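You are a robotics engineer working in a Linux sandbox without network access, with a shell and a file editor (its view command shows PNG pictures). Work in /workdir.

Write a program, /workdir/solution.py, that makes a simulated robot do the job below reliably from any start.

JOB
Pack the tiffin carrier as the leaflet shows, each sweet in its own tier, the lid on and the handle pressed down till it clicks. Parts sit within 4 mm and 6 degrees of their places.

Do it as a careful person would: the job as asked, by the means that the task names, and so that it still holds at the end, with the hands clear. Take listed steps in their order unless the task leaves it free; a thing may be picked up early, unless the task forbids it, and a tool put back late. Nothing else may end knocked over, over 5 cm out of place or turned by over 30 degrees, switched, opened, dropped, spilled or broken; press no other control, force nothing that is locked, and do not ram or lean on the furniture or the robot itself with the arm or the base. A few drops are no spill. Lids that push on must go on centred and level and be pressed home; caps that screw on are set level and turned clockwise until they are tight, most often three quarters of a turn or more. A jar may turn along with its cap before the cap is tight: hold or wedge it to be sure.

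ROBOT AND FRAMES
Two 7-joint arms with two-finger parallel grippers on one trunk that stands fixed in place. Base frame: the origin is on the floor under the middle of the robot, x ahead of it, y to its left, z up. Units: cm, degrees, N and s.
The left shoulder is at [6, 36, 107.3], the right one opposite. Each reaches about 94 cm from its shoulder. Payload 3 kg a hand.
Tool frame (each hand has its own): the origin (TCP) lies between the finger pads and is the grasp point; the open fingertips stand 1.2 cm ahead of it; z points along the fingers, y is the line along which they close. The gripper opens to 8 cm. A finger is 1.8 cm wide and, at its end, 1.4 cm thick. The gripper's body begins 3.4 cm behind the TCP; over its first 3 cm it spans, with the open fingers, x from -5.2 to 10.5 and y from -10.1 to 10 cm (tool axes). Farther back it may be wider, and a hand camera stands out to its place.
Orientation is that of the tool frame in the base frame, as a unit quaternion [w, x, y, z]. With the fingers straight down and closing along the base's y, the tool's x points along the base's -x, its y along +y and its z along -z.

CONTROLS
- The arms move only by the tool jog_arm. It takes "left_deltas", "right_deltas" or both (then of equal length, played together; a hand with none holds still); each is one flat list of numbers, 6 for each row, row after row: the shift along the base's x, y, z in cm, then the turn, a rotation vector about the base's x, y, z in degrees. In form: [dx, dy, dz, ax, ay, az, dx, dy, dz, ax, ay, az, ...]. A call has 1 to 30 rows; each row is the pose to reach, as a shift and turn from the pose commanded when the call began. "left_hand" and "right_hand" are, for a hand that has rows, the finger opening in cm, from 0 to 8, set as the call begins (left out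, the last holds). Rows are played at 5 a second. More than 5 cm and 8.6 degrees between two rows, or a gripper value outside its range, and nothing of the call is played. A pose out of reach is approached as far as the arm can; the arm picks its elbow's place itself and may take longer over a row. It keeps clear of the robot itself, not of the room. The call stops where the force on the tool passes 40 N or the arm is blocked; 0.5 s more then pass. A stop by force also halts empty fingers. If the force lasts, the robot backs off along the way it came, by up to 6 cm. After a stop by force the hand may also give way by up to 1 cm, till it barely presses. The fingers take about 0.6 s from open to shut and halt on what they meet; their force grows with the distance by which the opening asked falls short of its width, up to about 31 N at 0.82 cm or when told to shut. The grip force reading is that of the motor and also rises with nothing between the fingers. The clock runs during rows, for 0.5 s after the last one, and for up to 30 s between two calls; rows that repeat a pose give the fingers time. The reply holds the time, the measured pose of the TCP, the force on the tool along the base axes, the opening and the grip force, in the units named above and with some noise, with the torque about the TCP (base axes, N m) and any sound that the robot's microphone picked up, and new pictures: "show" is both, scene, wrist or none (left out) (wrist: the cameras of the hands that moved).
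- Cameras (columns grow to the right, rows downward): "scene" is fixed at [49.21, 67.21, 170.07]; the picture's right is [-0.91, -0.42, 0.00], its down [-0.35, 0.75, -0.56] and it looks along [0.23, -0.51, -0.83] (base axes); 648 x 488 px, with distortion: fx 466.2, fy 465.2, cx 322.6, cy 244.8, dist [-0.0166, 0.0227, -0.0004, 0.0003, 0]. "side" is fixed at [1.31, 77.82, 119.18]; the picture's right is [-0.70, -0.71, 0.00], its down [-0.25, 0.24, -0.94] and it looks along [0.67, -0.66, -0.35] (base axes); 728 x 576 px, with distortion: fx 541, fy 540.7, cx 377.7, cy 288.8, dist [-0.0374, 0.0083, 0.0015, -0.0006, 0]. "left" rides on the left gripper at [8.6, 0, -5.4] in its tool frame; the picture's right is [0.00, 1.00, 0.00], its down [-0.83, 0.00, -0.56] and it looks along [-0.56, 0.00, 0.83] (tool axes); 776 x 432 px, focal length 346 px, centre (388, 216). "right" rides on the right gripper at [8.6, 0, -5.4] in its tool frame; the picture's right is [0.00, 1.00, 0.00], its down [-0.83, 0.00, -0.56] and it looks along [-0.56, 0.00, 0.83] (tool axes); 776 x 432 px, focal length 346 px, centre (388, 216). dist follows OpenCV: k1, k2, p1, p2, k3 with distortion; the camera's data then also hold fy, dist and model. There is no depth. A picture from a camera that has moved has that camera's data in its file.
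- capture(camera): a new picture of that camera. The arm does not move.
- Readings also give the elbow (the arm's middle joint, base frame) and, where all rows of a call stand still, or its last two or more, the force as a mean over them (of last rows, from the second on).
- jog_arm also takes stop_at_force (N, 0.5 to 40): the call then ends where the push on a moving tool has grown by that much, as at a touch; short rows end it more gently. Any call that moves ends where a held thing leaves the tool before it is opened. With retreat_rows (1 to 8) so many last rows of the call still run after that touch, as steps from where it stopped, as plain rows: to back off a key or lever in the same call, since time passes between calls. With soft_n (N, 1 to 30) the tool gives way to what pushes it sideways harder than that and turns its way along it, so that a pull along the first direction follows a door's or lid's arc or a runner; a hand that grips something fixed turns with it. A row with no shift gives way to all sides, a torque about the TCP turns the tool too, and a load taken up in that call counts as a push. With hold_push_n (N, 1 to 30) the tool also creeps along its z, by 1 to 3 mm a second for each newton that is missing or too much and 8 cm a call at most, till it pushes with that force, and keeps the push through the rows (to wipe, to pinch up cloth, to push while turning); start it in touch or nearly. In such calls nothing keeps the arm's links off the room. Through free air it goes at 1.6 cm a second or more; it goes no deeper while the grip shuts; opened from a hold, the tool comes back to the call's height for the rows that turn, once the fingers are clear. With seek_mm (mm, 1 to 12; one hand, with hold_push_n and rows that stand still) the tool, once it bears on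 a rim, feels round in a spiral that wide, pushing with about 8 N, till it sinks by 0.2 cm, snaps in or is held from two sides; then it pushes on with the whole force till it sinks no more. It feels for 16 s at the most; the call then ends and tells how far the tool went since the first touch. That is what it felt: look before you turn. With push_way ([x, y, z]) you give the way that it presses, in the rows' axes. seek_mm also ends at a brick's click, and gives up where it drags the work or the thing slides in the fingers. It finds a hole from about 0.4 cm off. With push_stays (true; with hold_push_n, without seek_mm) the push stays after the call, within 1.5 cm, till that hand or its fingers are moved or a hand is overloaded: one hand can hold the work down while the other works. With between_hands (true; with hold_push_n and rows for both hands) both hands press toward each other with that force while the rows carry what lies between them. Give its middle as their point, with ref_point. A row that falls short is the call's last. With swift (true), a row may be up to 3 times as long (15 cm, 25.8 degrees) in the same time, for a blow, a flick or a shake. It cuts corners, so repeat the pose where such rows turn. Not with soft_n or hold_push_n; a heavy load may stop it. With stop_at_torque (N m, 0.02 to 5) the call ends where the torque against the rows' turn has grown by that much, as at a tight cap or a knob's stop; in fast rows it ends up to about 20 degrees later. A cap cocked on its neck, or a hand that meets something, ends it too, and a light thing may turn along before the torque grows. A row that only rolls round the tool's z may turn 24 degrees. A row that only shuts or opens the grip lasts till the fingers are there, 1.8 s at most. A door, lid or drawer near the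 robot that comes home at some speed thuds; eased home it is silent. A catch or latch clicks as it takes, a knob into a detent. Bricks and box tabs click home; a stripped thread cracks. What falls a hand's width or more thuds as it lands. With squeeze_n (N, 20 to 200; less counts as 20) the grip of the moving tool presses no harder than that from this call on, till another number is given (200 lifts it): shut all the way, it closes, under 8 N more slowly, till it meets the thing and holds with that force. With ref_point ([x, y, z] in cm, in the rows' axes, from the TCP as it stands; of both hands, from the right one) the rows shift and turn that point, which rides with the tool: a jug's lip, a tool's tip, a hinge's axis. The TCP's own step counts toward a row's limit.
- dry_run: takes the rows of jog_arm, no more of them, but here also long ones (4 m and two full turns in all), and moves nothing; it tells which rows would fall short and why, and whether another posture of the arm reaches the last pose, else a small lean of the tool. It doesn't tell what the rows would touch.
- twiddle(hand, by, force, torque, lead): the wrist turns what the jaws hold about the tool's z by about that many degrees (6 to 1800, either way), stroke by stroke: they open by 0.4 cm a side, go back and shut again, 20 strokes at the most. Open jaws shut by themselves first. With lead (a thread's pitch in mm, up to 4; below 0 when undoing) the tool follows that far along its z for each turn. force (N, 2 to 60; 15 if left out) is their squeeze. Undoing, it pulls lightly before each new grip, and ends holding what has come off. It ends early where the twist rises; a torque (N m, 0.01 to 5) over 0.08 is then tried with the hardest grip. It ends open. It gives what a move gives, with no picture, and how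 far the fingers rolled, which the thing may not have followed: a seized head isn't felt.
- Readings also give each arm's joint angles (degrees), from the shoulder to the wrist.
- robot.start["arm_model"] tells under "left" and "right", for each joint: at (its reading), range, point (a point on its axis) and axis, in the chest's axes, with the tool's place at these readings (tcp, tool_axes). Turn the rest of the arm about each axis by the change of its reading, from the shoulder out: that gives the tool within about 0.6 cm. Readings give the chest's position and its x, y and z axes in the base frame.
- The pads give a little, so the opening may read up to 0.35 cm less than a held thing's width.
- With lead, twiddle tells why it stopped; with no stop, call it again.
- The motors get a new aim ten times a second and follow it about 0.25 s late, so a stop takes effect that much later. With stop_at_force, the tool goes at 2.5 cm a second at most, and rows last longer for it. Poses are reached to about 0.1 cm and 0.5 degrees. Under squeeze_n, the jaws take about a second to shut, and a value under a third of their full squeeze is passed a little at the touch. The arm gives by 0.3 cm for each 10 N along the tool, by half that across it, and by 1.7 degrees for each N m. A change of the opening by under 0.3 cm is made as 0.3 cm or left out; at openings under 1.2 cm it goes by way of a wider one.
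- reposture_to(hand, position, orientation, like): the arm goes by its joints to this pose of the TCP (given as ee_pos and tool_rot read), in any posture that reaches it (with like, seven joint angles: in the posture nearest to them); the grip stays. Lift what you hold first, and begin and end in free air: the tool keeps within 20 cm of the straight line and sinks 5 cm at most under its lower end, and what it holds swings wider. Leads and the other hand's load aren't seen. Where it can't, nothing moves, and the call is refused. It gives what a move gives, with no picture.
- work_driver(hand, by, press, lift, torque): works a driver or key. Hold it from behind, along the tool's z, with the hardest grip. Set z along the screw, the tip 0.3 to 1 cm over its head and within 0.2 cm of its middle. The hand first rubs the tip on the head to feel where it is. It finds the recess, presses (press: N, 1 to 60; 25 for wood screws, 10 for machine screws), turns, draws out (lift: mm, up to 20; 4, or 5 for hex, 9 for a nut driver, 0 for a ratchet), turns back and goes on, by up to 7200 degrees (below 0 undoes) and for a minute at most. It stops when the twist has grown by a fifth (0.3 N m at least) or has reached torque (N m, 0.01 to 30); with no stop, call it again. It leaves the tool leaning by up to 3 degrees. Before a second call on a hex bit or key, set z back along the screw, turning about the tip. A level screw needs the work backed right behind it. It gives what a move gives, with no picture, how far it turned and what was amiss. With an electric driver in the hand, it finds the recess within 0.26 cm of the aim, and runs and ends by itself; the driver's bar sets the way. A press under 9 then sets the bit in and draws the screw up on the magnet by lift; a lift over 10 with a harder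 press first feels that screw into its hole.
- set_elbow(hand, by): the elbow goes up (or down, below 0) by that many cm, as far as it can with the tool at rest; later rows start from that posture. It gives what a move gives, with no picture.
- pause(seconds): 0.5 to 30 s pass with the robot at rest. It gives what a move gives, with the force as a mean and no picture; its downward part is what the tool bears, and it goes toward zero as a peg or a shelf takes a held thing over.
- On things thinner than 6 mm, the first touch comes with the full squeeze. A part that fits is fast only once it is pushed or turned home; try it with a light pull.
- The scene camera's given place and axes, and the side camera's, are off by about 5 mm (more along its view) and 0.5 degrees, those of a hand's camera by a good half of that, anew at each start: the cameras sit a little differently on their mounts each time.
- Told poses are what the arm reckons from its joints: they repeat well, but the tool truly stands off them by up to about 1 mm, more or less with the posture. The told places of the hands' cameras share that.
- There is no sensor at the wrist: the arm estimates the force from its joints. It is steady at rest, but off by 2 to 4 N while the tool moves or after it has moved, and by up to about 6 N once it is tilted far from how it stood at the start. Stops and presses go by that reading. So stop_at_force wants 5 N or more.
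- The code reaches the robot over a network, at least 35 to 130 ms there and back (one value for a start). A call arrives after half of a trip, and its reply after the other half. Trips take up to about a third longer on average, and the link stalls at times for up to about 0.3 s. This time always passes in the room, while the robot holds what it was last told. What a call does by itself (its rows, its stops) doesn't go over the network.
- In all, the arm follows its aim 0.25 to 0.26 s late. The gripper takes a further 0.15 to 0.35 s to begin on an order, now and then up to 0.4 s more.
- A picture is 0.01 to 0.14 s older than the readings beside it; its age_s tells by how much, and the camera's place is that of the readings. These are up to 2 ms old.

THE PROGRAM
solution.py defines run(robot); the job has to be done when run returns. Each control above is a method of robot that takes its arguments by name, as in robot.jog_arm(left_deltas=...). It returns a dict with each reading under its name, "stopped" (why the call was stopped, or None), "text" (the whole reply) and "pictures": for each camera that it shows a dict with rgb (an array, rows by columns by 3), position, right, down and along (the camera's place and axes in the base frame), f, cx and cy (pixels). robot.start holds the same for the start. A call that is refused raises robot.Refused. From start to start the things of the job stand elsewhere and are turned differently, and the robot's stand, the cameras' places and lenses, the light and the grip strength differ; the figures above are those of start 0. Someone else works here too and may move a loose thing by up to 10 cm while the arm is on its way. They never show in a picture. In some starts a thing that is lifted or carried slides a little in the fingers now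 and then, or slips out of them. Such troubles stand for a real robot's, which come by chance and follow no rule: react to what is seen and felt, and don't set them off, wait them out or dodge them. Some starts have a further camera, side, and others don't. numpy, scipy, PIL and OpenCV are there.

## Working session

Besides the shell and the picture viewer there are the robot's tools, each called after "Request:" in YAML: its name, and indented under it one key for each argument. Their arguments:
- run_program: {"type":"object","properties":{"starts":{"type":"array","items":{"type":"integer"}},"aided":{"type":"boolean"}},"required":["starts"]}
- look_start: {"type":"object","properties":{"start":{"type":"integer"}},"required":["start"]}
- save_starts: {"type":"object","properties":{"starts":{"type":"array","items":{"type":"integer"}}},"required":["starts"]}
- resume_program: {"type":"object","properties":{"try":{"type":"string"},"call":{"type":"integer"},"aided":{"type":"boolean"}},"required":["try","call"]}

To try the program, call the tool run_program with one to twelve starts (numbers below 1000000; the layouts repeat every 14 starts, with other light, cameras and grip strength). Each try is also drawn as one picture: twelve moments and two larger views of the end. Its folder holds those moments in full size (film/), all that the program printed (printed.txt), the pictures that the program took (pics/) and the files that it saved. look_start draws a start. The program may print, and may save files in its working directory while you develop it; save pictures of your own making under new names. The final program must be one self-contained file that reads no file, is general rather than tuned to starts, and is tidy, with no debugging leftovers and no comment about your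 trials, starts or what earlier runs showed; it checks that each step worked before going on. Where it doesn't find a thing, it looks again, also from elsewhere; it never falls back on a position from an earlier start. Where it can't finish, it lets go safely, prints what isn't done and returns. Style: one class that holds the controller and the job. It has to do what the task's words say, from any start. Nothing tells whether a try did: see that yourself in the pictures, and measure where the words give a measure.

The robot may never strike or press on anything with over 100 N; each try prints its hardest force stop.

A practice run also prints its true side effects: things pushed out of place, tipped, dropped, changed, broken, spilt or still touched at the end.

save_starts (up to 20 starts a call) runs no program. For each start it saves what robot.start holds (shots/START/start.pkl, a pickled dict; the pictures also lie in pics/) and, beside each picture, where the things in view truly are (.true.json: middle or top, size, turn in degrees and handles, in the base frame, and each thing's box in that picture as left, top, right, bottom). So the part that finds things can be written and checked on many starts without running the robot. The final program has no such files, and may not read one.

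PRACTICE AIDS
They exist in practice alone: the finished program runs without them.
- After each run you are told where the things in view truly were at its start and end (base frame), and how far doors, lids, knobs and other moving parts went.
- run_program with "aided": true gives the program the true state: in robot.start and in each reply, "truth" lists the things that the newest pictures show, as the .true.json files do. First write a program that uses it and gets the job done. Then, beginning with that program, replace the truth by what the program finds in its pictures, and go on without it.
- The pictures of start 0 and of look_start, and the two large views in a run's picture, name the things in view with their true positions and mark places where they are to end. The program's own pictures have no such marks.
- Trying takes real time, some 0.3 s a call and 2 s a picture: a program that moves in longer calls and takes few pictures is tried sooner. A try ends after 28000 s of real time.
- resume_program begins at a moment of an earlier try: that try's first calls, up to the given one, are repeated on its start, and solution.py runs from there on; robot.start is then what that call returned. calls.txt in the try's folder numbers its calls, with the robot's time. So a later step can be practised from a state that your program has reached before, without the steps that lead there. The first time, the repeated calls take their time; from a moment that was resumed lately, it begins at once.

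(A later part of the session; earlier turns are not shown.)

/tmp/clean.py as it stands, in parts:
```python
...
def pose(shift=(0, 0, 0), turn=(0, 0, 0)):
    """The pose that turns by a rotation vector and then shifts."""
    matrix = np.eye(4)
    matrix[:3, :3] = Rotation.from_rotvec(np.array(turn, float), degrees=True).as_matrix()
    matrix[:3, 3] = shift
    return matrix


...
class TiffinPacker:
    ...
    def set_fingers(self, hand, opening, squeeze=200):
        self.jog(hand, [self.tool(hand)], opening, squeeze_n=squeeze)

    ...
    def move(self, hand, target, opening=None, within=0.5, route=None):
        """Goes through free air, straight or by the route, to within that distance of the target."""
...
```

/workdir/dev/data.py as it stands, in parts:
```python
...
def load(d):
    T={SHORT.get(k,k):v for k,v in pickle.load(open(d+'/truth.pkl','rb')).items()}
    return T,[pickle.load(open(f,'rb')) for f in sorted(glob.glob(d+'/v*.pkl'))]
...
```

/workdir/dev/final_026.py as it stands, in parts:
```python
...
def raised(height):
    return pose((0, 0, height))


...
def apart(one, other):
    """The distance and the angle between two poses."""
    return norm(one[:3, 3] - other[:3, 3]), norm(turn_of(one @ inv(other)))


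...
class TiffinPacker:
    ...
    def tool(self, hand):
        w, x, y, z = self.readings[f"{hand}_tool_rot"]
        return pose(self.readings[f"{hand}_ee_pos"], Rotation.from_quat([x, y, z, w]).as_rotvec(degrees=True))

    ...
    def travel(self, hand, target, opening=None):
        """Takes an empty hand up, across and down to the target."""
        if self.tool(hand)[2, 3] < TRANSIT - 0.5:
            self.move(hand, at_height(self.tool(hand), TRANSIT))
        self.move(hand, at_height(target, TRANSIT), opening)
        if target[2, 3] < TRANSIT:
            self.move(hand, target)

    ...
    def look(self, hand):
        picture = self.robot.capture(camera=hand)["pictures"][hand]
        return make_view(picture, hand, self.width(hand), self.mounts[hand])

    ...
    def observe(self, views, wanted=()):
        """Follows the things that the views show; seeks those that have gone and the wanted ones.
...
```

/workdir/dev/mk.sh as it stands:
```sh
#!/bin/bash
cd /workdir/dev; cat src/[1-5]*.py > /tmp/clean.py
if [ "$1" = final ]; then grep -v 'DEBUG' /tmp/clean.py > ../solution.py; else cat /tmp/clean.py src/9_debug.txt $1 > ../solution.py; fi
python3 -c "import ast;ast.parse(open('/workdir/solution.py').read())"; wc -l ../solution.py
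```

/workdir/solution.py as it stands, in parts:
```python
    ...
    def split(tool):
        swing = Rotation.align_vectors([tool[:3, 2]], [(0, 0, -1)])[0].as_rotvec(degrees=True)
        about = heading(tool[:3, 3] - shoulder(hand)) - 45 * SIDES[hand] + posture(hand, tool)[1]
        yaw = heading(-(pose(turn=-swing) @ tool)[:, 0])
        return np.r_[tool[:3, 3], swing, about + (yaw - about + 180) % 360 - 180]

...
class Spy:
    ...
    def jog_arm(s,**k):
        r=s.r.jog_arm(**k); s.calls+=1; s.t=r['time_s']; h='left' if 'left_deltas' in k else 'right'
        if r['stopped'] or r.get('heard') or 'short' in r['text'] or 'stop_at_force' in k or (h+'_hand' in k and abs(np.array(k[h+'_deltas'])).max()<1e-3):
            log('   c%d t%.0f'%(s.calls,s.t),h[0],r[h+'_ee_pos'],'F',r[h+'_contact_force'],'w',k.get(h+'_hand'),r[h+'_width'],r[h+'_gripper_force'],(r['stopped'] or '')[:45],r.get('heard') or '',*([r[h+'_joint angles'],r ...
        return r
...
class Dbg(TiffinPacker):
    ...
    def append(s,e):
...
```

Request:
run_program:
  starts: [58,36,32,38]
  aided: true

```text
start 58: the program ran to its end; ended at 718 s after 614 calls; force stops 0; side effects: none; picture: runs/030_start58/film.png
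truly, at the start (base frame, cm): tiffin frame middle [82.5, 24.8, 80.7], turned 26.0 degrees; green tiffin tier middle [81.2, 59.3, 74.6], turned 71.0 degrees; palm cake middle [71.2, -18.1, 73.6], turned 16.0 degrees; yellow tiffin tier middle [71.4, 41.3, 74.6], turned 168.0 degrees; cotton cake middle [65.0, 20.9, 74.4], turned -179.0 degrees; blue tiffin tier middle [83.7, 5.9, 74.6], turned -31.0 degrees; coconut custard middle [58.9, -1.8, 73.6], turned -68.0 degrees; tiffin lid middle [63.7, 63.3, 73.8], turned -72.0 degrees; tiffin handle middle [90.3, -14.6, 73.3], turned 140.0 degrees; sweets board middle [65.9, 10.1, 72.4], turned -76.0 degrees
truly, at the end (base frame, cm): tiffin frame middle [82.5, 24.8, 80.7], turned 26.0 degrees; green tiffin tier middle [81.2, 59.3, 74.6], turned 71.0 degrees; palm cake middle [70.9, -18.2, 73.6], turned -3.0 degrees; yellow tiffin tier middle [71.4, 41.3, 74.6], turned 168.0 degrees; cotton cake middle [65.0, 20.8, 74.4], turned 176.0 degrees; blue tiffin tier middle [83.7, 5.9, 74.6], turned -31.0 degrees; coconut custard middle [58.7, -1.8, 73.6], turned -82.0 degrees; tiffin lid middle [63.7, 63.3, 73.8], turned -72.0 degrees; tiffin handle middle [90.3, -14.6, 73.3], turned 140.0 degrees; sweets board middle [65.9, 10.1, 72.4], turned -76.0 degrees

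start 36: the program ran to its end; ended at 687 s after 613 calls; force stops 0; side effects: none; picture: runs/030_start36/film.png
truly, at the start (base frame, cm): tiffin frame middle [82.8, 16.9, 80.7], turned 146.0 degrees; green tiffin tier middle [79.8, 39.8, 74.6], turned 156.0 degrees; palm cake middle [60.3, 19.3, 73.6], turned 69.0 degrees; yellow tiffin tier middle [62.3, 35.6, 74.6], turned 101.0 degrees; cotton cake middle [58.8, 2.9, 74.1], turned -121.0 degrees; blue tiffin tier middle [81.5, -1.6, 74.6], turned -91.0 degrees; coconut custard middle [71.9, -25.2, 73.6], turned -157.0 degrees; tiffin lid middle [80.0, 57.0, 73.8], turned -109.0 degrees; tiffin handle middle [85.2, -22.1, 73.3], turned -116.0 degrees; sweets board middle [64.5, -5.0, 72.4], turned -90.0 degrees
truly, at the end (base frame, cm): tiffin frame middle [82.8, 16.9, 80.7], turned 146.0 degrees; green tiffin tier middle [79.8, 39.8, 74.6], turned 156.0 degrees; palm cake middle [59.9, 19.2, 73.6], turned 54.0 degrees; yellow tiffin tier middle [62.3, 35.6, 74.6], turned 101.0 degrees; cotton cake middle [58.8, 2.8, 74.1], turned -125.0 degrees; blue tiffin tier middle [81.5, -1.6, 74.6], turned -91.0 degrees; coconut custard middle [71.9, -25.3, 73.6], turned -158.0 degrees; tiffin lid middle [80.0, 57.0, 73.8], turned -109.0 degrees; tiffin handle middle [85.2, -22.1, 73.3], turned -116.0 degrees; sweets board middle [64.6, -5.0, 72.4], turned -90.0 degrees; snake plant middle [113.0, -28.0, 97.0], turned -90.0 degrees

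start 32: the program ran to its end; ended at 490 s after 419 calls; force stops 0; side effects: none; picture: runs/030_start32/film.png
truly, at the start (base frame, cm): tiffin frame middle [83.0, 14.7, 80.7], turned 151.0 degrees; green tiffin tier middle [87.6, 38.8, 74.6], turned 74.0 degrees; palm cake middle [74.7, -31.9, 73.6], turned 152.0 degrees; yellow tiffin tier middle [65.8, 34.5, 74.6], turned 4.0 degrees; cotton cake middle [59.9, -9.9, 74.4], turned 47.0 degrees; blue tiffin tier middle [86.7, -7.3, 74.6], turned 105.0 degrees; coconut custard middle [74.9, -22.6, 73.6], turned 96.0 degrees; tiffin lid middle [70.8, 52.0, 73.8], turned -179.0 degrees; tiffin handle middle [71.8, -3.6, 73.3], turned 87.0 degrees; sweets board middle [61.5, -2.7, 72.4], turned -91.0 degrees
truly, at the end (base frame, cm): tiffin frame middle [83.0, 14.7, 80.7], turned 151.0 degrees; green tiffin tier middle [87.6, 38.8, 74.6], turned 74.0 degrees; palm cake middle [74.7, -31.8, 73.6], turned 146.0 degrees; yellow tiffin tier middle [65.8, 34.5, 74.6], turned 4.0 degrees; cotton cake middle [59.9, -9.8, 74.4], turned 45.0 degrees; blue tiffin tier middle [86.7, -7.3, 74.6], turned 105.0 degrees; coconut custard middle [80.1, -26.6, 73.6], turned 94.0 degrees; tiffin lid middle [70.8, 52.0, 73.8], turned -179.0 degrees; tiffin handle middle [71.8, -3.6, 73.3], turned 87.0 degrees; sweets board middle [61.5, -2.7, 72.4], turned -91.0 degrees; snake plant middle [113.0, -33.0, 97.0], turned -90.0 degrees; leaflet middle [109.6, 7.1, 85.3], turned -86.0 degrees

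start 38: the program ran to its end; ended at 262 s after 217 calls; force stops 0; side effects: none; picture: runs/030_start38/film.png
truly, at the start (base frame, cm): tiffin frame middle [66.1, 7.8, 80.7], turned -154.0 degrees; green tiffin tier middle [85.9, 32.8, 74.6], turned -133.0 degrees; palm cake middle [67.2, -24.3, 74.4], turned -167.0 degrees; yellow tiffin tier middle [64.5, 30.7, 74.6], turned 106.0 degrees; cotton cake middle [80.6, 18.9, 73.6], turned -113.0 degrees; blue tiffin tier middle [86.2, -8.6, 74.6], turned 135.0 degrees; coconut custard middle [76.2, -26.5, 73.6], turned -65.0 degrees; tiffin lid middle [66.4, 51.5, 73.8], turned -4.0 degrees; tiffin handle middle [91.0, -28.6, 73.3], turned -147.0 degrees; sweets board middle [64.2, -14.9, 72.4], turned -87.0 degrees
truly, at the end (base frame, cm): tiffin frame middle [66.1, 7.8, 80.7], turned -154.0 degrees; green tiffin tier middle [85.9, 32.8, 74.6], turned -133.0 degrees; palm cake middle [67.2, -24.1, 74.4], turned 173.0 degrees; yellow tiffin tier middle [64.5, 30.7, 74.6], turned 106.0 degrees; cotton cake middle [80.6, 18.9, 73.6], turned -113.0 degrees; blue tiffin tier middle [86.2, -8.6, 74.6], turned 135.0 degrees; coconut custard middle [81.1, -22.7, 73.6], turned -65.0 degrees; tiffin lid middle [66.4, 51.5, 73.8], turned -4.0 degrees; tiffin handle middle [91.0, -28.6, 73.3], turned -147.0 degrees; sweets board middle [64.2, -14.9, 72.4], turned -87.0 degrees; snake plant middle [113.0, -38.0, 97.0], turned -90.0 degrees
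```

```bash
cd /workdir/dev; cat > t15.py <<'EOF'
import pickle,glob,sys,numpy as np
from collections import defaultdict
S=defaultdict(list)
for f in sorted(glob.glob('/workdir/runs/%s_*/res.pkl'%sys.argv[1])):
    for name,h,steps,row in pickle.load(open(f,'rb')): S[steps].append((f.split('/')[-2][9:],name[:4],h[0],np.array(row)))
for steps,L in S.items():
    L=[l for l in L if l[3][-1,1]>0.25 or l[3][:,1].max()>0.5]
    R=np.array([l[3] for l in L]); mn=R[:,:,0].min(1)
    print(steps,'n',len(L),'pulses(<asked-.25)',int((mn<steps[-1]-0.25).sum()),'small(<asked-.08)',int((mn<steps[-1]-0.08).sum()),'force last2 pct',np.percentile(R[:,-2:,1].mean(1),[0,10,50,90]).round(1),'w last',np.percentile(R[:,-1,0],[0,10,50,90,100]).round(2))
    if len(sys.argv)>2:
        for l in L:
            if l[3][:,0].min()<steps[-1]-0.12 or l[3][:,1].max()>5: print('    ',*l[:3],' '.join('%.2f/%.1f'%tuple(x) for x in l[3]))
EOF
python3 t15.py 030 v; ls -la ../solution.py final_026.py
```

```text
(5.1, 4.5) n 53 pulses(<asked-.25) 7 small(<asked-.08) 14 force last2 pct [0.6 1.2 2.  3.5] w last [4.37 4.43 4.48 4.54 4.56]
     32 palm r 4.28/4.8 4.62/1.6 4.52/1.7 4.55/1.1 4.52/1.9
     36 palm l 3.85/13.5 4.58/1.2 3.81/11.1 4.48/0.1 4.51/1.2
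     36 palm l 3.85/13.8 4.48/8.6 4.51/1.4 4.51/1.6 4.51/1.1
     36 cott r 3.85/13.9 4.51/2.1 4.51/2.5 4.51/1.9 4.51/2.1
     36 cott r 3.85/12.9 4.51/1.6 4.51/2.2 4.51/1.7 4.51/1.7
     36 cott r 3.81/11.7 4.51/2.0 4.51/2.7 4.51/2.6 4.51/1.9
     38 palm r 4.10/19.3 4.57/1.2 4.50/0.1 4.54/1.1 4.54/1.6
     38 palm r 4.28/4.6 4.61/1.2 4.21/3.3 4.50/1.6 4.50/1.3
     58 coco l 4.37/2.8 4.37/2.8 4.37/2.7 4.37/3.4 4.37/2.8
(5.1, 4.57) n 50 pulses(<asked-.25) 2 small(<asked-.08) 12 force last2 pct [0.6 1.1 1.8 2.8] w last [4.42 4.48 4.56 4.6  4.61]
     32 palm r 4.42/2.6 4.42/2.6 4.42/3.0 4.42/2.0 4.42/2.6
     36 palm l 4.44/2.0 4.44/2.2 4.44/1.8 4.44/1.7 4.44/1.9
     36 palm l 4.44/1.6 4.44/2.1 4.44/2.1 4.44/1.6 4.44/1.8
     36 coco r 3.88/11.9 4.65/0.5 4.58/0.0 4.55/1.1 4.55/0.2
     58 coco l 4.29/4.3 4.64/1.7 4.56/2.0 4.52/0.0 4.60/2.2
(5.1, 4.63) n 52 pulses(<asked-.25) 4 small(<asked-.08) 12 force last2 pct [0.  1.  1.6 2.2] w last [4.48 4.55 4.64 4.67 4.76]
     32 cott r 4.39/4.7 4.75/2.4 4.02/14.9 4.65/1.7 4.65/1.5
     36 palm l 4.48/1.9 4.48/1.9 4.48/2.0 4.48/2.2 4.48/2.1
     36 cott r 3.99/12.8 4.62/1.0 4.62/2.0 4.62/2.1 4.62/1.0
     36 cott r 3.92/10.8 4.69/0.9 4.69/1.3 4.69/0.8 4.69/0.7
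     36 coco r 4.48/2.5 4.48/2.6 4.48/3.5 4.48/3.6 4.48/3.3
     38 palm r 4.00/11.5 4.68/1.4 4.64/1.7 4.64/1.0 4.64/1.3
     58 palm r 4.45/1.0 4.75/0.0 4.75/0.0 4.75/0.1 4.75/0.1
(5.1, 4.69) n 48 pulses(<asked-.25) 3 small(<asked-.08) 17 force last2 pct [0.  0.5 1.3 2.5] w last [4.51 4.56 4.67 4.72 4.81]
     32 palm r 4.50/2.8 4.81/0.1 4.81/0.2 4.81/0.0 4.81/0.0
     36 palm l 4.55/2.3 4.55/2.3 4.55/2.4 4.55/2.6 4.55/1.9
     36 cott r 4.55/1.8 4.55/1.7 4.55/1.7 4.55/1.7 4.55/1.3
     36 cott r 4.55/2.0 4.55/1.3 4.55/2.0 4.55/1.4 4.55/2.1
     36 cott r 4.51/1.7 4.51/1.7 4.51/2.0 4.51/1.9 4.51/1.6
     36 coco r 3.99/11.8 4.72/2.2 4.72/0.5 4.72/0.8 4.72/0.9
     36 coco r 4.51/1.6 4.51/1.5 4.51/1.8 4.51/1.1 4.51/1.5
     38 palm r 4.50/1.6 4.79/0.0 4.79/0.1 4.79/0.1 4.79/0.1
     38 palm r 4.54/2.5 4.79/0.1 4.79/0.0 4.79/0.0 4.79/0.1
     58 palm r 3.91/7.3 4.67/0.8 4.67/0.9 4.67/1.0 4.67/1.3
     58 cott l 4.56/1.9 4.56/1.9 4.56/2.0 4.56/1.4 4.56/1.6
     58 cott l 3.95/11.0 4.75/0.9 4.64/0.1 4.67/1.6 4.67/1.1
-rw-r--r-- 1 agent agent 75304 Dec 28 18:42 ../solution.py
-rw-r--r-- 1 agent agent 68321 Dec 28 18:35 final_026.py
```

```bash
cd /workdir/dev; cp final_026.py /workdir/dev/keep_final.py
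python3 - <<'EOF'
s=open('x_grip2.txt').read()
s=s.replace("PROCS=[(5.1,4.5),(5.1,4.57),(5.1,4.63),(5.1,4.69)]","PROCS=[(4.95,4.77),(4.87,4.69),(4.8,4.62),(4.9,4.6)]")
s=s.replace("robot.jog_arm(**{h+'_deltas':[0]*6,h+'_hand':steps[0]},squeeze_n=20)","robot.jog_arm(**{h+'_deltas':[0]*6,h+'_hand':5.3}); first=f(robot.jog_arm(**{h+'_deltas':[0]*6,h+'_hand':steps[0]}))")
s=s.replace("row=[f(robot.jog_arm","row=[first,f(robot.jog_arm").replace("range(4)]","range(3)]")
s=s.replace("job.readings=robot.jog_arm(**{h+'_deltas':[0]*6,h+'_hand':5.8}); res","job.readings=robot.jog_arm(**{h+'_deltas':[0]*6,h+'_hand':5.8}); res")
s=s.replace("        T=g()\n","        T=g()\n        if apart(T,job.tool(h))[0]>6: job.travel(h,T@raised(-4.5)); job.observe([job.look(h)]); T=g()\n")
open('x_grip3.txt','w').write(s)
EOF
./mk.sh x_grip3.txt
```

```text
1506 ../solution.py
```

Request:
run_program:
  starts: [58,36,32]
  aided: true

```text
start 58: the program ran to its end; ended at 720 s after 614 calls; force stops 0; side effects: none; picture: runs/031_start58/film.png
truly, at the start (base frame, cm): tiffin frame middle [82.5, 24.8, 80.7], turned 26.0 degrees; green tiffin tier middle [81.2, 59.3, 74.6], turned 71.0 degrees; palm cake middle [71.2, -18.1, 73.6], turned 16.0 degrees; yellow tiffin tier middle [71.4, 41.3, 74.6], turned 168.0 degrees; cotton cake middle [65.0, 20.9, 74.4], turned -179.0 degrees; blue tiffin tier middle [83.7, 5.9, 74.6], turned -31.0 degrees; coconut custard middle [58.9, -1.8, 73.6], turned -68.0 degrees; tiffin lid middle [63.7, 63.3, 73.8], turned -72.0 degrees; tiffin handle middle [90.3, -14.6, 73.3], turned 140.0 degrees; sweets board middle [65.9, 10.1, 72.4], turned -76.0 degrees
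truly, at the end (base frame, cm): tiffin frame middle [82.5, 24.8, 80.7], turned 26.0 degrees; green tiffin tier middle [81.2, 59.3, 74.6], turned 71.0 degrees; palm cake middle [71.3, -18.1, 73.6], turned 8.0 degrees; yellow tiffin tier middle [71.4, 41.3, 74.6], turned 168.0 degrees; cotton cake middle [64.9, 20.9, 74.4], turned 176.0 degrees; blue tiffin tier middle [83.7, 5.9, 74.6], turned -31.0 degrees; coconut custard middle [58.7, -1.9, 73.6], turned -81.0 degrees; tiffin lid middle [63.7, 63.3, 73.8], turned -72.0 degrees; tiffin handle middle [90.3, -14.6, 73.3], turned 140.0 degrees; sweets board middle [65.9, 10.1, 72.4], turned -76.0 degrees

start 36: the program ran to its end; ended at 677 s after 614 calls; force stops 0; side effects: none; picture: runs/031_start36/film.png
truly, at the start (base frame, cm): tiffin frame middle [82.8, 16.9, 80.7], turned 146.0 degrees; green tiffin tier middle [79.8, 39.8, 74.6], turned 156.0 degrees; palm cake middle [60.3, 19.3, 73.6], turned 69.0 degrees; yellow tiffin tier middle [62.3, 35.6, 74.6], turned 101.0 degrees; cotton cake middle [58.8, 2.9, 74.1], turned -121.0 degrees; blue tiffin tier middle [81.5, -1.6, 74.6], turned -91.0 degrees; coconut custard middle [71.9, -25.2, 73.6], turned -157.0 degrees; tiffin lid middle [80.0, 57.0, 73.8], turned -109.0 degrees; tiffin handle middle [85.2, -22.1, 73.3], turned -116.0 degrees; sweets board middle [64.5, -5.0, 72.4], turned -90.0 degrees
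truly, at the end (base frame, cm): tiffin frame middle [82.8, 16.9, 80.7], turned 146.0 degrees; green tiffin tier middle [79.8, 39.8, 74.6], turned 156.0 degrees; palm cake middle [59.9, 19.2, 73.6], turned 53.0 degrees; yellow tiffin tier middle [62.3, 35.6, 74.6], turned 101.0 degrees; cotton cake middle [58.7, 2.7, 74.1], turned -127.0 degrees; blue tiffin tier middle [81.5, -1.6, 74.6], turned -91.0 degrees; coconut custard middle [71.9, -25.4, 73.6], turned -158.0 degrees; tiffin lid middle [80.0, 57.0, 73.8], turned -109.0 degrees; tiffin handle middle [85.2, -22.1, 73.3], turned -116.0 degrees; sweets board middle [64.6, -5.0, 72.4], turned -90.0 degrees; snake plant middle [113.0, -28.0, 97.0], turned -90.0 degrees

start 32: the program ran to its end; ended at 691 s after 613 calls; force stops 0; side effects: none; picture: runs/031_start32/film.png
truly, at the start (base frame, cm): tiffin frame middle [83.0, 14.7, 80.7], turned 151.0 degrees; green tiffin tier middle [87.6, 38.8, 74.6], turned 74.0 degrees; palm cake middle [74.7, -31.9, 73.6], turned 152.0 degrees; yellow tiffin tier middle [65.8, 34.5, 74.6], turned 4.0 degrees; cotton cake middle [59.9, -9.9, 74.4], turned 47.0 degrees; blue tiffin tier middle [86.7, -7.3, 74.6], turned 105.0 degrees; coconut custard middle [74.9, -22.6, 73.6], turned 96.0 degrees; tiffin lid middle [70.8, 52.0, 73.8], turned -179.0 degrees; tiffin handle middle [71.8, -3.6, 73.3], turned 87.0 degrees; sweets board middle [61.5, -2.7, 72.4], turned -91.0 degrees
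truly, at the end (base frame, cm): tiffin frame middle [83.0, 14.7, 80.7], turned 151.0 degrees; green tiffin tier middle [87.6, 38.8, 74.6], turned 74.0 degrees; palm cake middle [74.5, -31.9, 73.6], turned 142.0 degrees; yellow tiffin tier middle [65.8, 34.5, 74.6], turned 4.0 degrees; cotton cake middle [59.8, -9.9, 74.4], turned 34.0 degrees; blue tiffin tier middle [86.7, -7.3, 74.6], turned 105.0 degrees; coconut custard middle [74.9, -22.8, 73.6], turned 98.0 degrees; tiffin lid middle [70.8, 52.0, 73.8], turned -179.0 degrees; tiffin handle middle [71.8, -3.6, 73.3], turned 87.0 degrees; sweets board middle [61.5, -2.7, 72.4], turned -91.0 degrees; snake plant middle [113.0, -33.0, 97.0], turned -90.0 degrees
```

```bash
cd /workdir/dev; cp keep_final.py ../solution.py; python3 t15.py 031 v
```

```text
(4.95, 4.77) n 28 pulses(<asked-.25) 0 small(<asked-.08) 3 force last2 pct [0.7 0.9 1.4 1.8] w last [4.65 4.69 4.71 4.74 4.79]
(4.87, 4.69) n 47 pulses(<asked-.25) 6 small(<asked-.08) 14 force last2 pct [0.3 0.9 1.6 2. ] w last [4.58 4.6  4.65 4.71 4.73]
     32 palm r 4.85/0.9 4.00/12.4 4.69/1.2 4.69/1.1 4.69/1.3
     32 palm r 4.84/0.6 4.45/2.9 4.77/0.8 4.73/0.0 4.67/1.8
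     32 cott r 4.26/14.0 4.71/1.8 4.71/1.7 4.71/1.6 4.71/1.7
     36 cott r 4.87/0.3 4.41/2.9 4.72/0.8 4.58/1.8 4.69/0.1
     36 coco r 4.27/13.1 4.69/1.2 4.69/1.7 4.69/1.8 4.69/1.8
     58 cott l 4.86/1.3 3.99/12.4 4.71/1.7 4.71/2.3 4.71/1.8
     58 coco l 4.83/0.5 3.91/8.2 4.71/0.2 4.71/0.1 4.71/0.5
(4.8, 4.62) n 53 pulses(<asked-.25) 4 small(<asked-.08) 9 force last2 pct [0.6 1.1 1.6 2.5] w last [4.48 4.54 4.58 4.64 4.65]
     32 coco r 4.10/10.1 4.58/2.3 4.58/2.4 4.58/2.6 4.58/2.8
     36 palm l 4.87/0.5 4.48/2.1 4.51/2.1 4.51/2.4 4.51/1.8
     36 cott r 4.69/1.9 3.95/12.0 4.69/1.4 4.48/4.1 4.65/2.3
     36 cott r 4.83/0.5 4.48/2.0 4.48/1.5 4.48/2.6 4.48/1.7
     58 cott l 4.18/14.0 4.64/1.2 4.64/1.7 4.64/1.7 4.64/1.5
     58 cott l 4.79/0.0 3.91/11.7 4.64/1.3 4.64/2.2 4.64/2.2
(4.9, 4.6) n 54 pulses(<asked-.25) 2 small(<asked-.08) 14 force last2 pct [0.4 1.2 1.8 3.1] w last [4.45 4.48 4.58 4.64 4.65]
     32 cott r 4.71/2.4 3.93/12.6 4.64/1.0 4.64/1.4 4.64/1.1
     32 cott r 4.91/0.1 4.45/3.3 4.45/2.5 4.45/2.6 4.45/2.6
     36 coco r 4.93/0.1 3.95/13.7 4.69/1.9 3.92/12.7 4.62/10.2
     58 coco l 4.94/0.0 4.48/1.5 4.45/1.7 4.45/1.7 4.45/1.6
```

```bash
cd /workdir; cat > solution.py <<'EOF'
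def run(robot):
    h='left'
    f=lambda r:(r.get('time_s'),r.get(h+'_width'),r.get(h+'_gripper_force'))
    for w in (5.1,4.5,5.6):
        r=robot.jog_arm(left_deltas=[0]*6,left_hand=w,squeeze_n=20); print(f(r))
    for _ in range(2): print(f(robot.pause(seconds=0.5)))
EOF
```

```text
(no output)
```

Request:
resume_program:
  try: "026_start58"
  call: 228

```text
start 58: the program ran to its end; ended at 355 s after 5 calls; force stops 0; side effects: pinto sweet white broken; picture: runs/032_start58/film.png
truly, at the start (base frame, cm): tiffin frame middle [82.5, 24.8, 80.7], turned 26.0 degrees; green tiffin tier middle [81.2, 59.3, 74.6], turned 71.0 degrees; palm cake middle [71.2, -18.1, 73.6], turned 16.0 degrees; yellow tiffin tier middle [71.4, 41.3, 74.6], turned 168.0 degrees; cotton cake middle [65.0, 20.9, 74.4], turned -179.0 degrees; blue tiffin tier middle [83.7, 5.9, 74.6], turned -31.0 degrees; coconut custard middle [58.9, -1.8, 73.6], turned -68.0 degrees; tiffin lid middle [63.7, 63.3, 73.8], turned -72.0 degrees; tiffin handle middle [90.3, -14.6, 73.3], turned 140.0 degrees; sweets board middle [65.9, 10.1, 72.4], turned -76.0 degrees
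truly, at the end (base frame, cm): tiffin frame middle [82.5, 24.7, 80.7], turned 25.0 degrees; green tiffin tier middle [82.5, 24.7, 74.9], turned 25.0 degrees; yellow tiffin tier middle [82.5, 24.7, 79.7], turned -155.0 degrees; blue tiffin tier middle [82.6, 24.6, 84.5], turned 25.0 degrees; coconut custard middle [58.9, -1.8, 73.6], turned -68.0 degrees; tiffin lid middle [63.7, 63.3, 73.8], turned -72.0 degrees; tiffin handle middle [90.3, -14.6, 73.3], turned 140.0 degrees; sweets board middle [65.9, 10.1, 72.4], turned -76.0 degrees
(349.5, 5.09, 0.0)
(351.2, 3.8, 12.6)
(352.2, 5.62, 0.1)
(353.4, 5.62, 0.0)
(354.5, 5.62, 0.1)
```

```bash
cd /workdir; cp dev/keep_final.py solution.py; for d in runs/021_*; do echo $d; grep -v '^MB' $d/printed.txt | cut -c1-330 | grep -A4 -i 'twid\|^K\|rolled'; done | head -30
```

```text
runs/021_start35
```

```bash
cd /workdir; ls -d runs/02[12]_*; for d in runs/022_*; do echo $d; grep -v '^MB' $d/printed.txt | cut -c1-420; done | head -c 7000
```

```text
runs/021_start35
runs/022_start35
runs/022_start35
now [72.2, 70.99, 99.98] [-56.8, 51.5, 48.5, 66.1, -36.5, 77.1, -64.5] [26.61, 56.21, 122.7] [21.1, -3.0, 0.5, 117.8, 0.1, 65.1, 21.8]
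lookout [55.91, 32.01, 110.04] [-67.0, -23.9, 64.7, 123.7, 23.0, 68.8, -12.9] [9.11, 24.31, 137.63] [21.1, -3.0, 0.5, 117.8, 0.1, 65.2, 21.8]
park [44.09, 43.98, 107.96] [-58.8, -38.7, 41.7, 144.6, 26.7, 68.5, -34.3] [2.91, 20.3, 135.81] [21.1, -3.0, 0.5, 117.7, 0.1, 65.3, 21.8]
reposture [44.11, 44.03, 107.96] [-7.8, -28.6, -3.8, 145.9, -1.9, 62.4, -10.2] [-1.9, 35.51, 139.0] [21.1, -3.0, 0.5, 117.8, 0.1, 65.2, 21.8]
time_s: 349.4
left_ee_pos: [44.11, 44.03, 107.96]
left_tool_rot: [0.002, 0.0, 1.0, -0.001]
left_contact_force: [-1.5, -1.4, -0.1]
left_moment: [0.16, -0.23, -0.01]
left_width: 8.0
left_gripper_force: 0.0
left_joint angles: [-7.8, -28.6, -3.8, 145.9, -1.9, 62.4, -10.2]
left_elbow: [-1.9, 35.51, 139.0]
right_ee_pos: [55.95, -16.14, 109.99]
right_tool_rot: [0.0, 0.001, 1.0, 0.0]
right_contact_force:  2.1999999999999886
go [55.91, 32.12, 110.07] [-1.6, -9.3, 5.8, 124.7, 0.9, 64.6, 3.9] [8.98, 35.21, 139.81] [21.1, -3.0, 0.5, 117.8, 0.1, 65.3, 21.8]
go [72.09, 70.8, 97.94] [-23.1, 42.0, -6.9, 70.2, 5.0, 68.1, -30.4] [30.6, 47.61, 125.3] [21.1, -3.0, 0.5, 117.8, 0.1, 65.2, 21.8]
go [55.95, 31.98, 110.08] [-0.6, -9.1, 4.9, 124.5, 0.9, 64.7, 3.7] [9.1, 35.3, 139.8] [21.1, -3.0, 0.5, 117.8, 0.1, 65.2, 21.8]
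Trouble: the left arm does not get to its pose.
go [64.1, -5.71, 99.14] [-11.1, 77.4, 92.7, 76.5, -78.5, 95.6, 66.5] [37.79, 33.82, 114.59] [21.1, -3.0, 0.6, 117.7, 0.1, 65.3, 21.8]
go [71.99, 71.02, 97.98] [-67.5, 82.0, 95.4, 65.3, -84.7, 98.2, -1.5] [25.49, 61.7, 112.5] [21.1, -3.0, 0.6, 117.7, 0.1, 65.3, 21.8]
go [56.0, 32.02, 109.95] [-74.1, 74.9, 114.1, 118.7, -64.9, 102.7, 50.8] [21.39, 62.4, 118.81] [21.1, -3.0, 0.6, 117.7, 0.1, 65.3, 21.8]
go [69.98, 55.95, 98.09] [-72.6, 81.8, 97.2, 90.1, -81.4, 97.2, 18.6] [23.1, 63.3, 112.81] [21.1, -3.0, 0.6, 117.7, 0.0, 65.3, 21.8]
go [72.02, 71.01, 97.96] [-67.5, 81.3, 94.4, 65.4, -84.0, 97.7, -1.8] [25.5, 61.59, 112.68] [21.1, -3.0, 0.6, 117.7, 0.0, 65.3, 21.8]
go [43.93, 44.04, 108.01] [-104.8, 83.4, 121.7, 139.8, -61.5, 104.3, 40.8] [4.89, 67.7, 115.19] [21.1, -2.9, 0.6, 117.7, 0.1, 65.3, 21.8]
```

```bash
cd /workdir/dev; python3 - <<'EOF'
s=open('x_grip3.txt').read()
a=s.index("        for k in range(24):"); b=s.index("        job.set_fingers(h,6.6)")
s=s[:a]+'''        for k in range(77):
            n=k//7
            if k%7==0: job.readings=robot.pause(seconds=0.5); job.move(h,T@pose((0,0.06*(-1)**n,0),(0,0,4*n)),6.6,within=0.2)
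            steps=PROCS[(k+n)%7]; sq,pre,w=steps
            first=f(robot.jog_arm(**{h+'_deltas':[0]*6,h+'_hand':pre},squeeze_n=sq))
            row=[first,f(robot.jog_arm(**{h+'_deltas':[0]*6,o+'_deltas':[0,0,2*(-1)**k,0,0,0],h+'_hand':w},squeeze_n=sq))]
            row+=[f(robot.pause(seconds=0.5)) for _ in range(2)]
            res.append((name,h,steps,row))
        job.readings=robot.pause(seconds=0.5)
'''+s[b:]
s=s.replace("PROCS=[(4.95,4.77),(4.87,4.69),(4.8,4.62),(4.9,4.6)]","PROCS=[(200,6.6,4.62),(20,6.6,4.62),(200,5.7,4.62),(200,5.25,4.62),(20,5.25,4.62),(200,5.02,4.62),(200,5.25,4.72)]")
open('x_grip4.txt','w').write(s)
EOF
./mk.sh x_grip4.txt
```

```text
1509 ../solution.py
```

Request:
run_program:
  starts: [58,36,32]
  aided: true

```text
start 58: the program ran to its end; ended at 1259 s after 1033 calls; force stops 0; side effects: none; picture: runs/033_start58/film.png
truly, at the start (base frame, cm): tiffin frame middle [82.5, 24.8, 80.7], turned 26.0 degrees; green tiffin tier middle [81.2, 59.3, 74.6], turned 71.0 degrees; palm cake middle [71.2, -18.1, 73.6], turned 16.0 degrees; yellow tiffin tier middle [71.4, 41.3, 74.6], turned 168.0 degrees; cotton cake middle [65.0, 20.9, 74.4], turned -179.0 degrees; blue tiffin tier middle [83.7, 5.9, 74.6], turned -31.0 degrees; coconut custard middle [58.9, -1.8, 73.6], turned -68.0 degrees; tiffin lid middle [63.7, 63.3, 73.8], turned -72.0 degrees; tiffin handle middle [90.3, -14.6, 73.3], turned 140.0 degrees; sweets board middle [65.9, 10.1, 72.4], turned -76.0 degrees
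truly, at the end (base frame, cm): tiffin frame middle [82.5, 24.8, 80.7], turned 26.0 degrees; green tiffin tier middle [81.2, 59.3, 74.6], turned 71.0 degrees; palm cake middle [65.3, -17.0, 73.6], turned -17.0 degrees; yellow tiffin tier middle [71.4, 41.3, 74.6], turned 168.0 degrees; cotton cake middle [65.1, 20.7, 74.4], turned 148.0 degrees; blue tiffin tier middle [83.7, 5.9, 74.6], turned -31.0 degrees; coconut custard middle [58.8, -1.6, 73.6], turned -108.0 degrees; tiffin lid middle [63.7, 63.3, 73.8], turned -72.0 degrees; tiffin handle middle [90.3, -14.6, 73.3], turned 140.0 degrees; sweets board middle [65.9, 10.1, 72.4], turned -76.0 degrees

start 36: the program ran to its end; ended at 1171 s after 1031 calls; force stops 0; side effects: none; picture: runs/033_start36/film.png
truly, at the start (base frame, cm): tiffin frame middle [82.8, 16.9, 80.7], turned 146.0 degrees; green tiffin tier middle [79.8, 39.8, 74.6], turned 156.0 degrees; palm cake middle [60.3, 19.3, 73.6], turned 69.0 degrees; yellow tiffin tier middle [62.3, 35.6, 74.6], turned 101.0 degrees; cotton cake middle [58.8, 2.9, 74.1], turned -121.0 degrees; blue tiffin tier middle [81.5, -1.6, 74.6], turned -91.0 degrees; coconut custard middle [71.9, -25.2, 73.6], turned -157.0 degrees; tiffin lid middle [80.0, 57.0, 73.8], turned -109.0 degrees; tiffin handle middle [85.2, -22.1, 73.3], turned -116.0 degrees; sweets board middle [64.5, -5.0, 72.4], turned -90.0 degrees
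truly, at the end (base frame, cm): tiffin frame middle [82.8, 16.9, 80.7], turned 146.0 degrees; green tiffin tier middle [79.8, 39.8, 74.6], turned 156.0 degrees; palm cake middle [59.9, 19.2, 73.6], turned 28.0 degrees; yellow tiffin tier middle [62.3, 35.6, 74.6], turned 101.0 degrees; cotton cake middle [58.5, 3.0, 74.0], turned -153.0 degrees; blue tiffin tier middle [81.5, -1.6, 74.6], turned -91.0 degrees; coconut custard middle [71.7, -25.0, 73.6], turned 177.0 degrees; tiffin lid middle [80.0, 57.0, 73.8], turned -109.0 degrees; tiffin handle middle [85.2, -22.1, 73.3], turned -116.0 degrees; sweets board middle [64.6, -5.0, 72.4], turned -91.0 degrees; snake plant middle [113.0, -28.0, 97.0], turned -90.0 degrees

start 32: the program ran to its end; ended at 1207 s after 1033 calls; force stops 0; side effects: none; picture: runs/033_start32/film.png
truly, at the start (base frame, cm): tiffin frame middle [83.0, 14.7, 80.7], turned 151.0 degrees; green tiffin tier middle [87.6, 38.8, 74.6], turned 74.0 degrees; palm cake middle [74.7, -31.9, 73.6], turned 152.0 degrees; yellow tiffin tier middle [65.8, 34.5, 74.6], turned 4.0 degrees; cotton cake middle [59.9, -9.9, 74.4], turned 47.0 degrees; blue tiffin tier middle [86.7, -7.3, 74.6], turned 105.0 degrees; coconut custard middle [74.9, -22.6, 73.6], turned 96.0 degrees; tiffin lid middle [70.8, 52.0, 73.8], turned -179.0 degrees; tiffin handle middle [71.8, -3.6, 73.3], turned 87.0 degrees; sweets board middle [61.5, -2.7, 72.4], turned -91.0 degrees
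truly, at the end (base frame, cm): tiffin frame middle [83.0, 14.7, 80.7], turned 151.0 degrees; green tiffin tier middle [87.6, 38.8, 74.6], turned 74.0 degrees; palm cake middle [74.5, -31.7, 73.6], turned 118.0 degrees; yellow tiffin tier middle [65.8, 34.5, 74.6], turned 4.0 degrees; cotton cake middle [61.4, -4.2, 74.4], turned -2.0 degrees; blue tiffin tier middle [86.7, -7.3, 74.6], turned 105.0 degrees; coconut custard middle [74.7, -22.9, 73.6], turned 58.0 degrees; tiffin lid middle [70.8, 52.0, 73.8], turned -179.0 degrees; tiffin handle middle [71.8, -3.6, 73.3], turned 87.0 degrees; sweets board middle [61.5, -2.7, 72.4], turned -91.0 degrees; snake plant middle [113.0, -33.0, 97.0], turned -90.0 degrees
```

```bash
cd /workdir/dev; cp keep_final.py ../solution.py; python3 t15.py 033
```

```text
(200, 6.6, 4.62) n 99 pulses(<asked-.25) 2 small(<asked-.08) 45 force last2 pct [0.4 1.1 2.  3.4] w last [4.44 4.48 4.56 4.67 4.67]
(20, 6.6, 4.62) n 95 pulses(<asked-.25) 0 small(<asked-.08) 33 force last2 pct [0.4 1.2 2.  3.3] w last [4.37 4.48 4.62 4.67 4.71]
(200, 5.7, 4.62) n 98 pulses(<asked-.25) 5 small(<asked-.08) 47 force last2 pct [0.  1.  2.  3.4] w last [3.88 4.48 4.56 4.67 4.72]
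(200, 5.25, 4.62) n 98 pulses(<asked-.25) 5 small(<asked-.08) 44 force last2 pct [0.  0.9 2.  3.3] w last [4.44 4.48 4.6  4.67 4.72]
(20, 5.25, 4.62) n 93 pulses(<asked-.25) 5 small(<asked-.08) 23 force last2 pct [0.8 1.2 2.  3.1] w last [4.45 4.51 4.58 4.65 4.71]
(200, 5.02, 4.62) n 99 pulses(<asked-.25) 5 small(<asked-.08) 52 force last2 pct [0.  1.1 2.  3.4] w last [4.03 4.48 4.56 4.67 4.72]
(200, 5.25, 4.72) n 82 pulses(<asked-.25) 0 small(<asked-.08) 33 force last2 pct [0.  0.6 1.9 3.3] w last [4.55 4.55 4.73 4.78 5.74]
```

```bash
cd /workdir/dev; python3 - <<'EOF'
import pickle,glob,numpy as np
from collections import defaultdict
S=defaultdict(list)
for f in sorted(glob.glob('/workdir/runs/033_*/res.pkl')):
    for name,h,steps,row in pickle.load(open(f,'rb')):
        if steps==(20,6.6,4.62): S[f.split('/')[-2][9:],name[:4]].append('%.2f/%.1f'%(row[-1][0],(row[-1][1]+row[-2][1])/2))
for k,v in S.items(): print(*k,*v)
s=open('x_grip4.txt').read()
s=s.replace("PROCS=[(200,6.6,4.62),(20,6.6,4.62),(200,5.7,4.62),(200,5.25,4.62),(20,5.25,4.62),(200,5.02,4.62),(200,5.25,4.72)]","PROCS=[(20,6.6,4.62),(20,6.6,4.57),(20,6.6,4.52),(20,7.4,4.6),(20,5.8,4.62),(20,6.6,4.62),(20,6.6,4.57)]")
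s=s.replace("h+'_hand':pre},squeeze_n=sq)","h+'_hand':pre},squeeze_n=200)").replace(",o+'_deltas':[0,0,2*(-1)**k,0,0,0]","")
open('x_grip5.txt','w').write(s)
EOF
./mk.sh x_grip5.txt
```

```text
32 palm 4.51/2.7 4.65/1.5 4.55/3.2 4.65/3.0 4.65/2.3 4.54/3.2 4.49/2.8 4.51/2.2 4.54/1.6 4.64/1.2 4.52/2.0
32 cott 4.64/1.7 4.71/3.3 4.58/3.4 4.65/3.3 4.46/3.0 4.68/2.3 4.67/1.9 4.52/3.0 4.65/2.7 4.55/3.5 4.69/2.8
32 coco 4.56/2.9 4.62/1.5 4.65/3.4 4.65/2.8 4.69/2.6 4.65/1.5 4.59/3.6 4.52/1.5 4.51/1.8 4.68/3.1 4.49/2.2
36 palm 4.58/1.1 4.55/2.0 4.65/1.9 4.51/1.9 4.65/1.7 4.51/1.9 4.51/1.6 4.51/1.8 4.51/1.9 4.65/2.0 4.51/2.5
36 cott 4.65/2.6 4.65/1.6 4.55/1.7 4.62/1.4 4.55/1.9 4.62/1.1 4.65/1.0 4.44/2.1 4.44/1.6 4.44/2.0 4.79/0.1
36 coco 4.62/2.2 4.62/1.8 4.48/2.1 4.44/2.5 4.65/3.3 4.48/2.8 4.62/0.8 4.62/1.2 4.48/2.2 4.44/2.5 4.48/2.5
58 palm 4.64/0.5 4.64/1.1 4.48/2.2 4.64/2.4 4.64/2.1 4.64/2.5 4.64/2.5 4.64/2.3 4.48/1.6 4.67/2.2 4.48/2.3
58 cott 4.67/1.0 4.67/2.0 4.71/2.2 4.56/3.3 4.67/2.5 4.45/1.8 4.52/1.8 4.64/1.6 4.37/14.7 4.56/3.3 4.71/1.7
58 coco 4.67/2.0 4.52/2.0 4.45/1.5 4.67/1.3 4.67/0.3 4.64/0.6 4.75/0.1 4.64/0.6 4.71/0.1 4.67/0.1 4.67/1.0
1509 ../solution.py
```

Request:
run_program:
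  starts: [58,36,63]
  aided: true

```text
start 58: the program ran to its end; ended at 1400 s after 1035 calls; force stops 0; side effects: none; picture: runs/034_start58/film.png
truly, at the start (base frame, cm): tiffin frame middle [82.5, 24.8, 80.7], turned 26.0 degrees; green tiffin tier middle [81.2, 59.3, 74.6], turned 71.0 degrees; palm cake middle [71.2, -18.1, 73.6], turned 16.0 degrees; yellow tiffin tier middle [71.4, 41.3, 74.6], turned 168.0 degrees; cotton cake middle [65.0, 20.9, 74.4], turned -179.0 degrees; blue tiffin tier middle [83.7, 5.9, 74.6], turned -31.0 degrees; coconut custard middle [58.9, -1.8, 73.6], turned -68.0 degrees; tiffin lid middle [63.7, 63.3, 73.8], turned -72.0 degrees; tiffin handle middle [90.3, -14.6, 73.3], turned 140.0 degrees; sweets board middle [65.9, 10.1, 72.4], turned -76.0 degrees
truly, at the end (base frame, cm): tiffin frame middle [82.5, 24.8, 80.7], turned 26.0 degrees; green tiffin tier middle [81.2, 59.3, 74.6], turned 71.0 degrees; palm cake middle [71.3, -18.0, 73.6], turned -17.0 degrees; yellow tiffin tier middle [71.4, 41.3, 74.6], turned 168.0 degrees; cotton cake middle [65.0, 20.6, 74.4], turned 148.0 degrees; blue tiffin tier middle [83.7, 5.9, 74.6], turned -31.0 degrees; coconut custard middle [58.8, -1.6, 73.6], turned -107.0 degrees; tiffin lid middle [63.7, 63.3, 73.8], turned -72.0 degrees; tiffin handle middle [90.3, -14.6, 73.3], turned 140.0 degrees; sweets board middle [65.9, 10.1, 72.4], turned -76.0 degrees

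start 36: the program ran to its end; ended at 1298 s after 1029 calls; force stops 0; side effects: none; picture: runs/034_start36/film.png
truly, at the start (base frame, cm): tiffin frame middle [82.8, 16.9, 80.7], turned 146.0 degrees; green tiffin tier middle [79.8, 39.8, 74.6], turned 156.0 degrees; palm cake middle [60.3, 19.3, 73.6], turned 69.0 degrees; yellow tiffin tier middle [62.3, 35.6, 74.6], turned 101.0 degrees; cotton cake middle [58.8, 2.9, 74.1], turned -121.0 degrees; blue tiffin tier middle [81.5, -1.6, 74.6], turned -91.0 degrees; coconut custard middle [71.9, -25.2, 73.6], turned -157.0 degrees; tiffin lid middle [80.0, 57.0, 73.8], turned -109.0 degrees; tiffin handle middle [85.2, -22.1, 73.3], turned -116.0 degrees; sweets board middle [64.5, -5.0, 72.4], turned -90.0 degrees
truly, at the end (base frame, cm): tiffin frame middle [82.8, 16.9, 80.7], turned 146.0 degrees; green tiffin tier middle [79.8, 39.8, 74.6], turned 156.0 degrees; palm cake middle [59.9, 19.2, 73.6], turned 31.0 degrees; yellow tiffin tier middle [62.3, 35.6, 74.6], turned 101.0 degrees; cotton cake middle [58.6, 2.9, 74.1], turned -146.0 degrees; blue tiffin tier middle [81.5, -1.6, 74.6], turned -91.0 degrees; coconut custard middle [72.3, -25.6, 73.6], turned 179.0 degrees; tiffin lid middle [80.0, 57.0, 73.8], turned -109.0 degrees; tiffin handle middle [85.2, -22.1, 73.3], turned -116.0 degrees; sweets board middle [64.6, -5.0, 72.4], turned -90.0 degrees; snake plant middle [113.0, -28.0, 97.0], turned -90.0 degrees

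start 63: the program ran to its end; ended at 1343 s after 1039 calls; force stops 0; side effects: none; picture: runs/034_start63/film.png
truly, at the start (base frame, cm): tiffin frame middle [83.4, 18.8, 80.7], turned -110.0 degrees; green tiffin tier middle [85.2, 37.1, 74.6], turned 20.0 degrees; palm cake middle [63.1, 5.2, 73.6], turned -22.0 degrees; yellow tiffin tier middle [66.2, 29.1, 74.6], turned -68.0 degrees; cotton cake middle [71.6, 13.2, 73.6], turned 92.0 degrees; blue tiffin tier middle [87.0, -2.4, 74.6], turned -89.0 degrees; coconut custard middle [65.2, -10.0, 74.4], turned -42.0 degrees; tiffin lid middle [70.0, 55.9, 73.8], turned 119.0 degrees; tiffin handle middle [90.1, -20.8, 73.3], turned 1.0 degrees; sweets board middle [68.7, -12.4, 72.4], turned -79.0 degrees
truly, at the end (base frame, cm): tiffin frame middle [83.2, 17.9, 80.7], turned -101.0 degrees; green tiffin tier middle [85.2, 37.1, 74.6], turned 20.0 degrees; palm cake middle [68.2, 3.8, 73.6], turned -62.0 degrees; yellow tiffin tier middle [66.2, 29.1, 74.6], turned -68.0 degrees; cotton cake middle [71.3, 13.0, 73.6], turned 42.0 degrees; blue tiffin tier middle [87.0, -2.4, 74.6], turned -89.0 degrees; coconut custard middle [65.9, -10.2, 74.4], turned -77.0 degrees; tiffin lid middle [70.0, 55.9, 73.8], turned 119.0 degrees; tiffin handle middle [90.1, -20.8, 73.3], turned 1.0 degrees; sweets board middle [68.7, -12.4, 72.4], turned -79.0 degrees
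```

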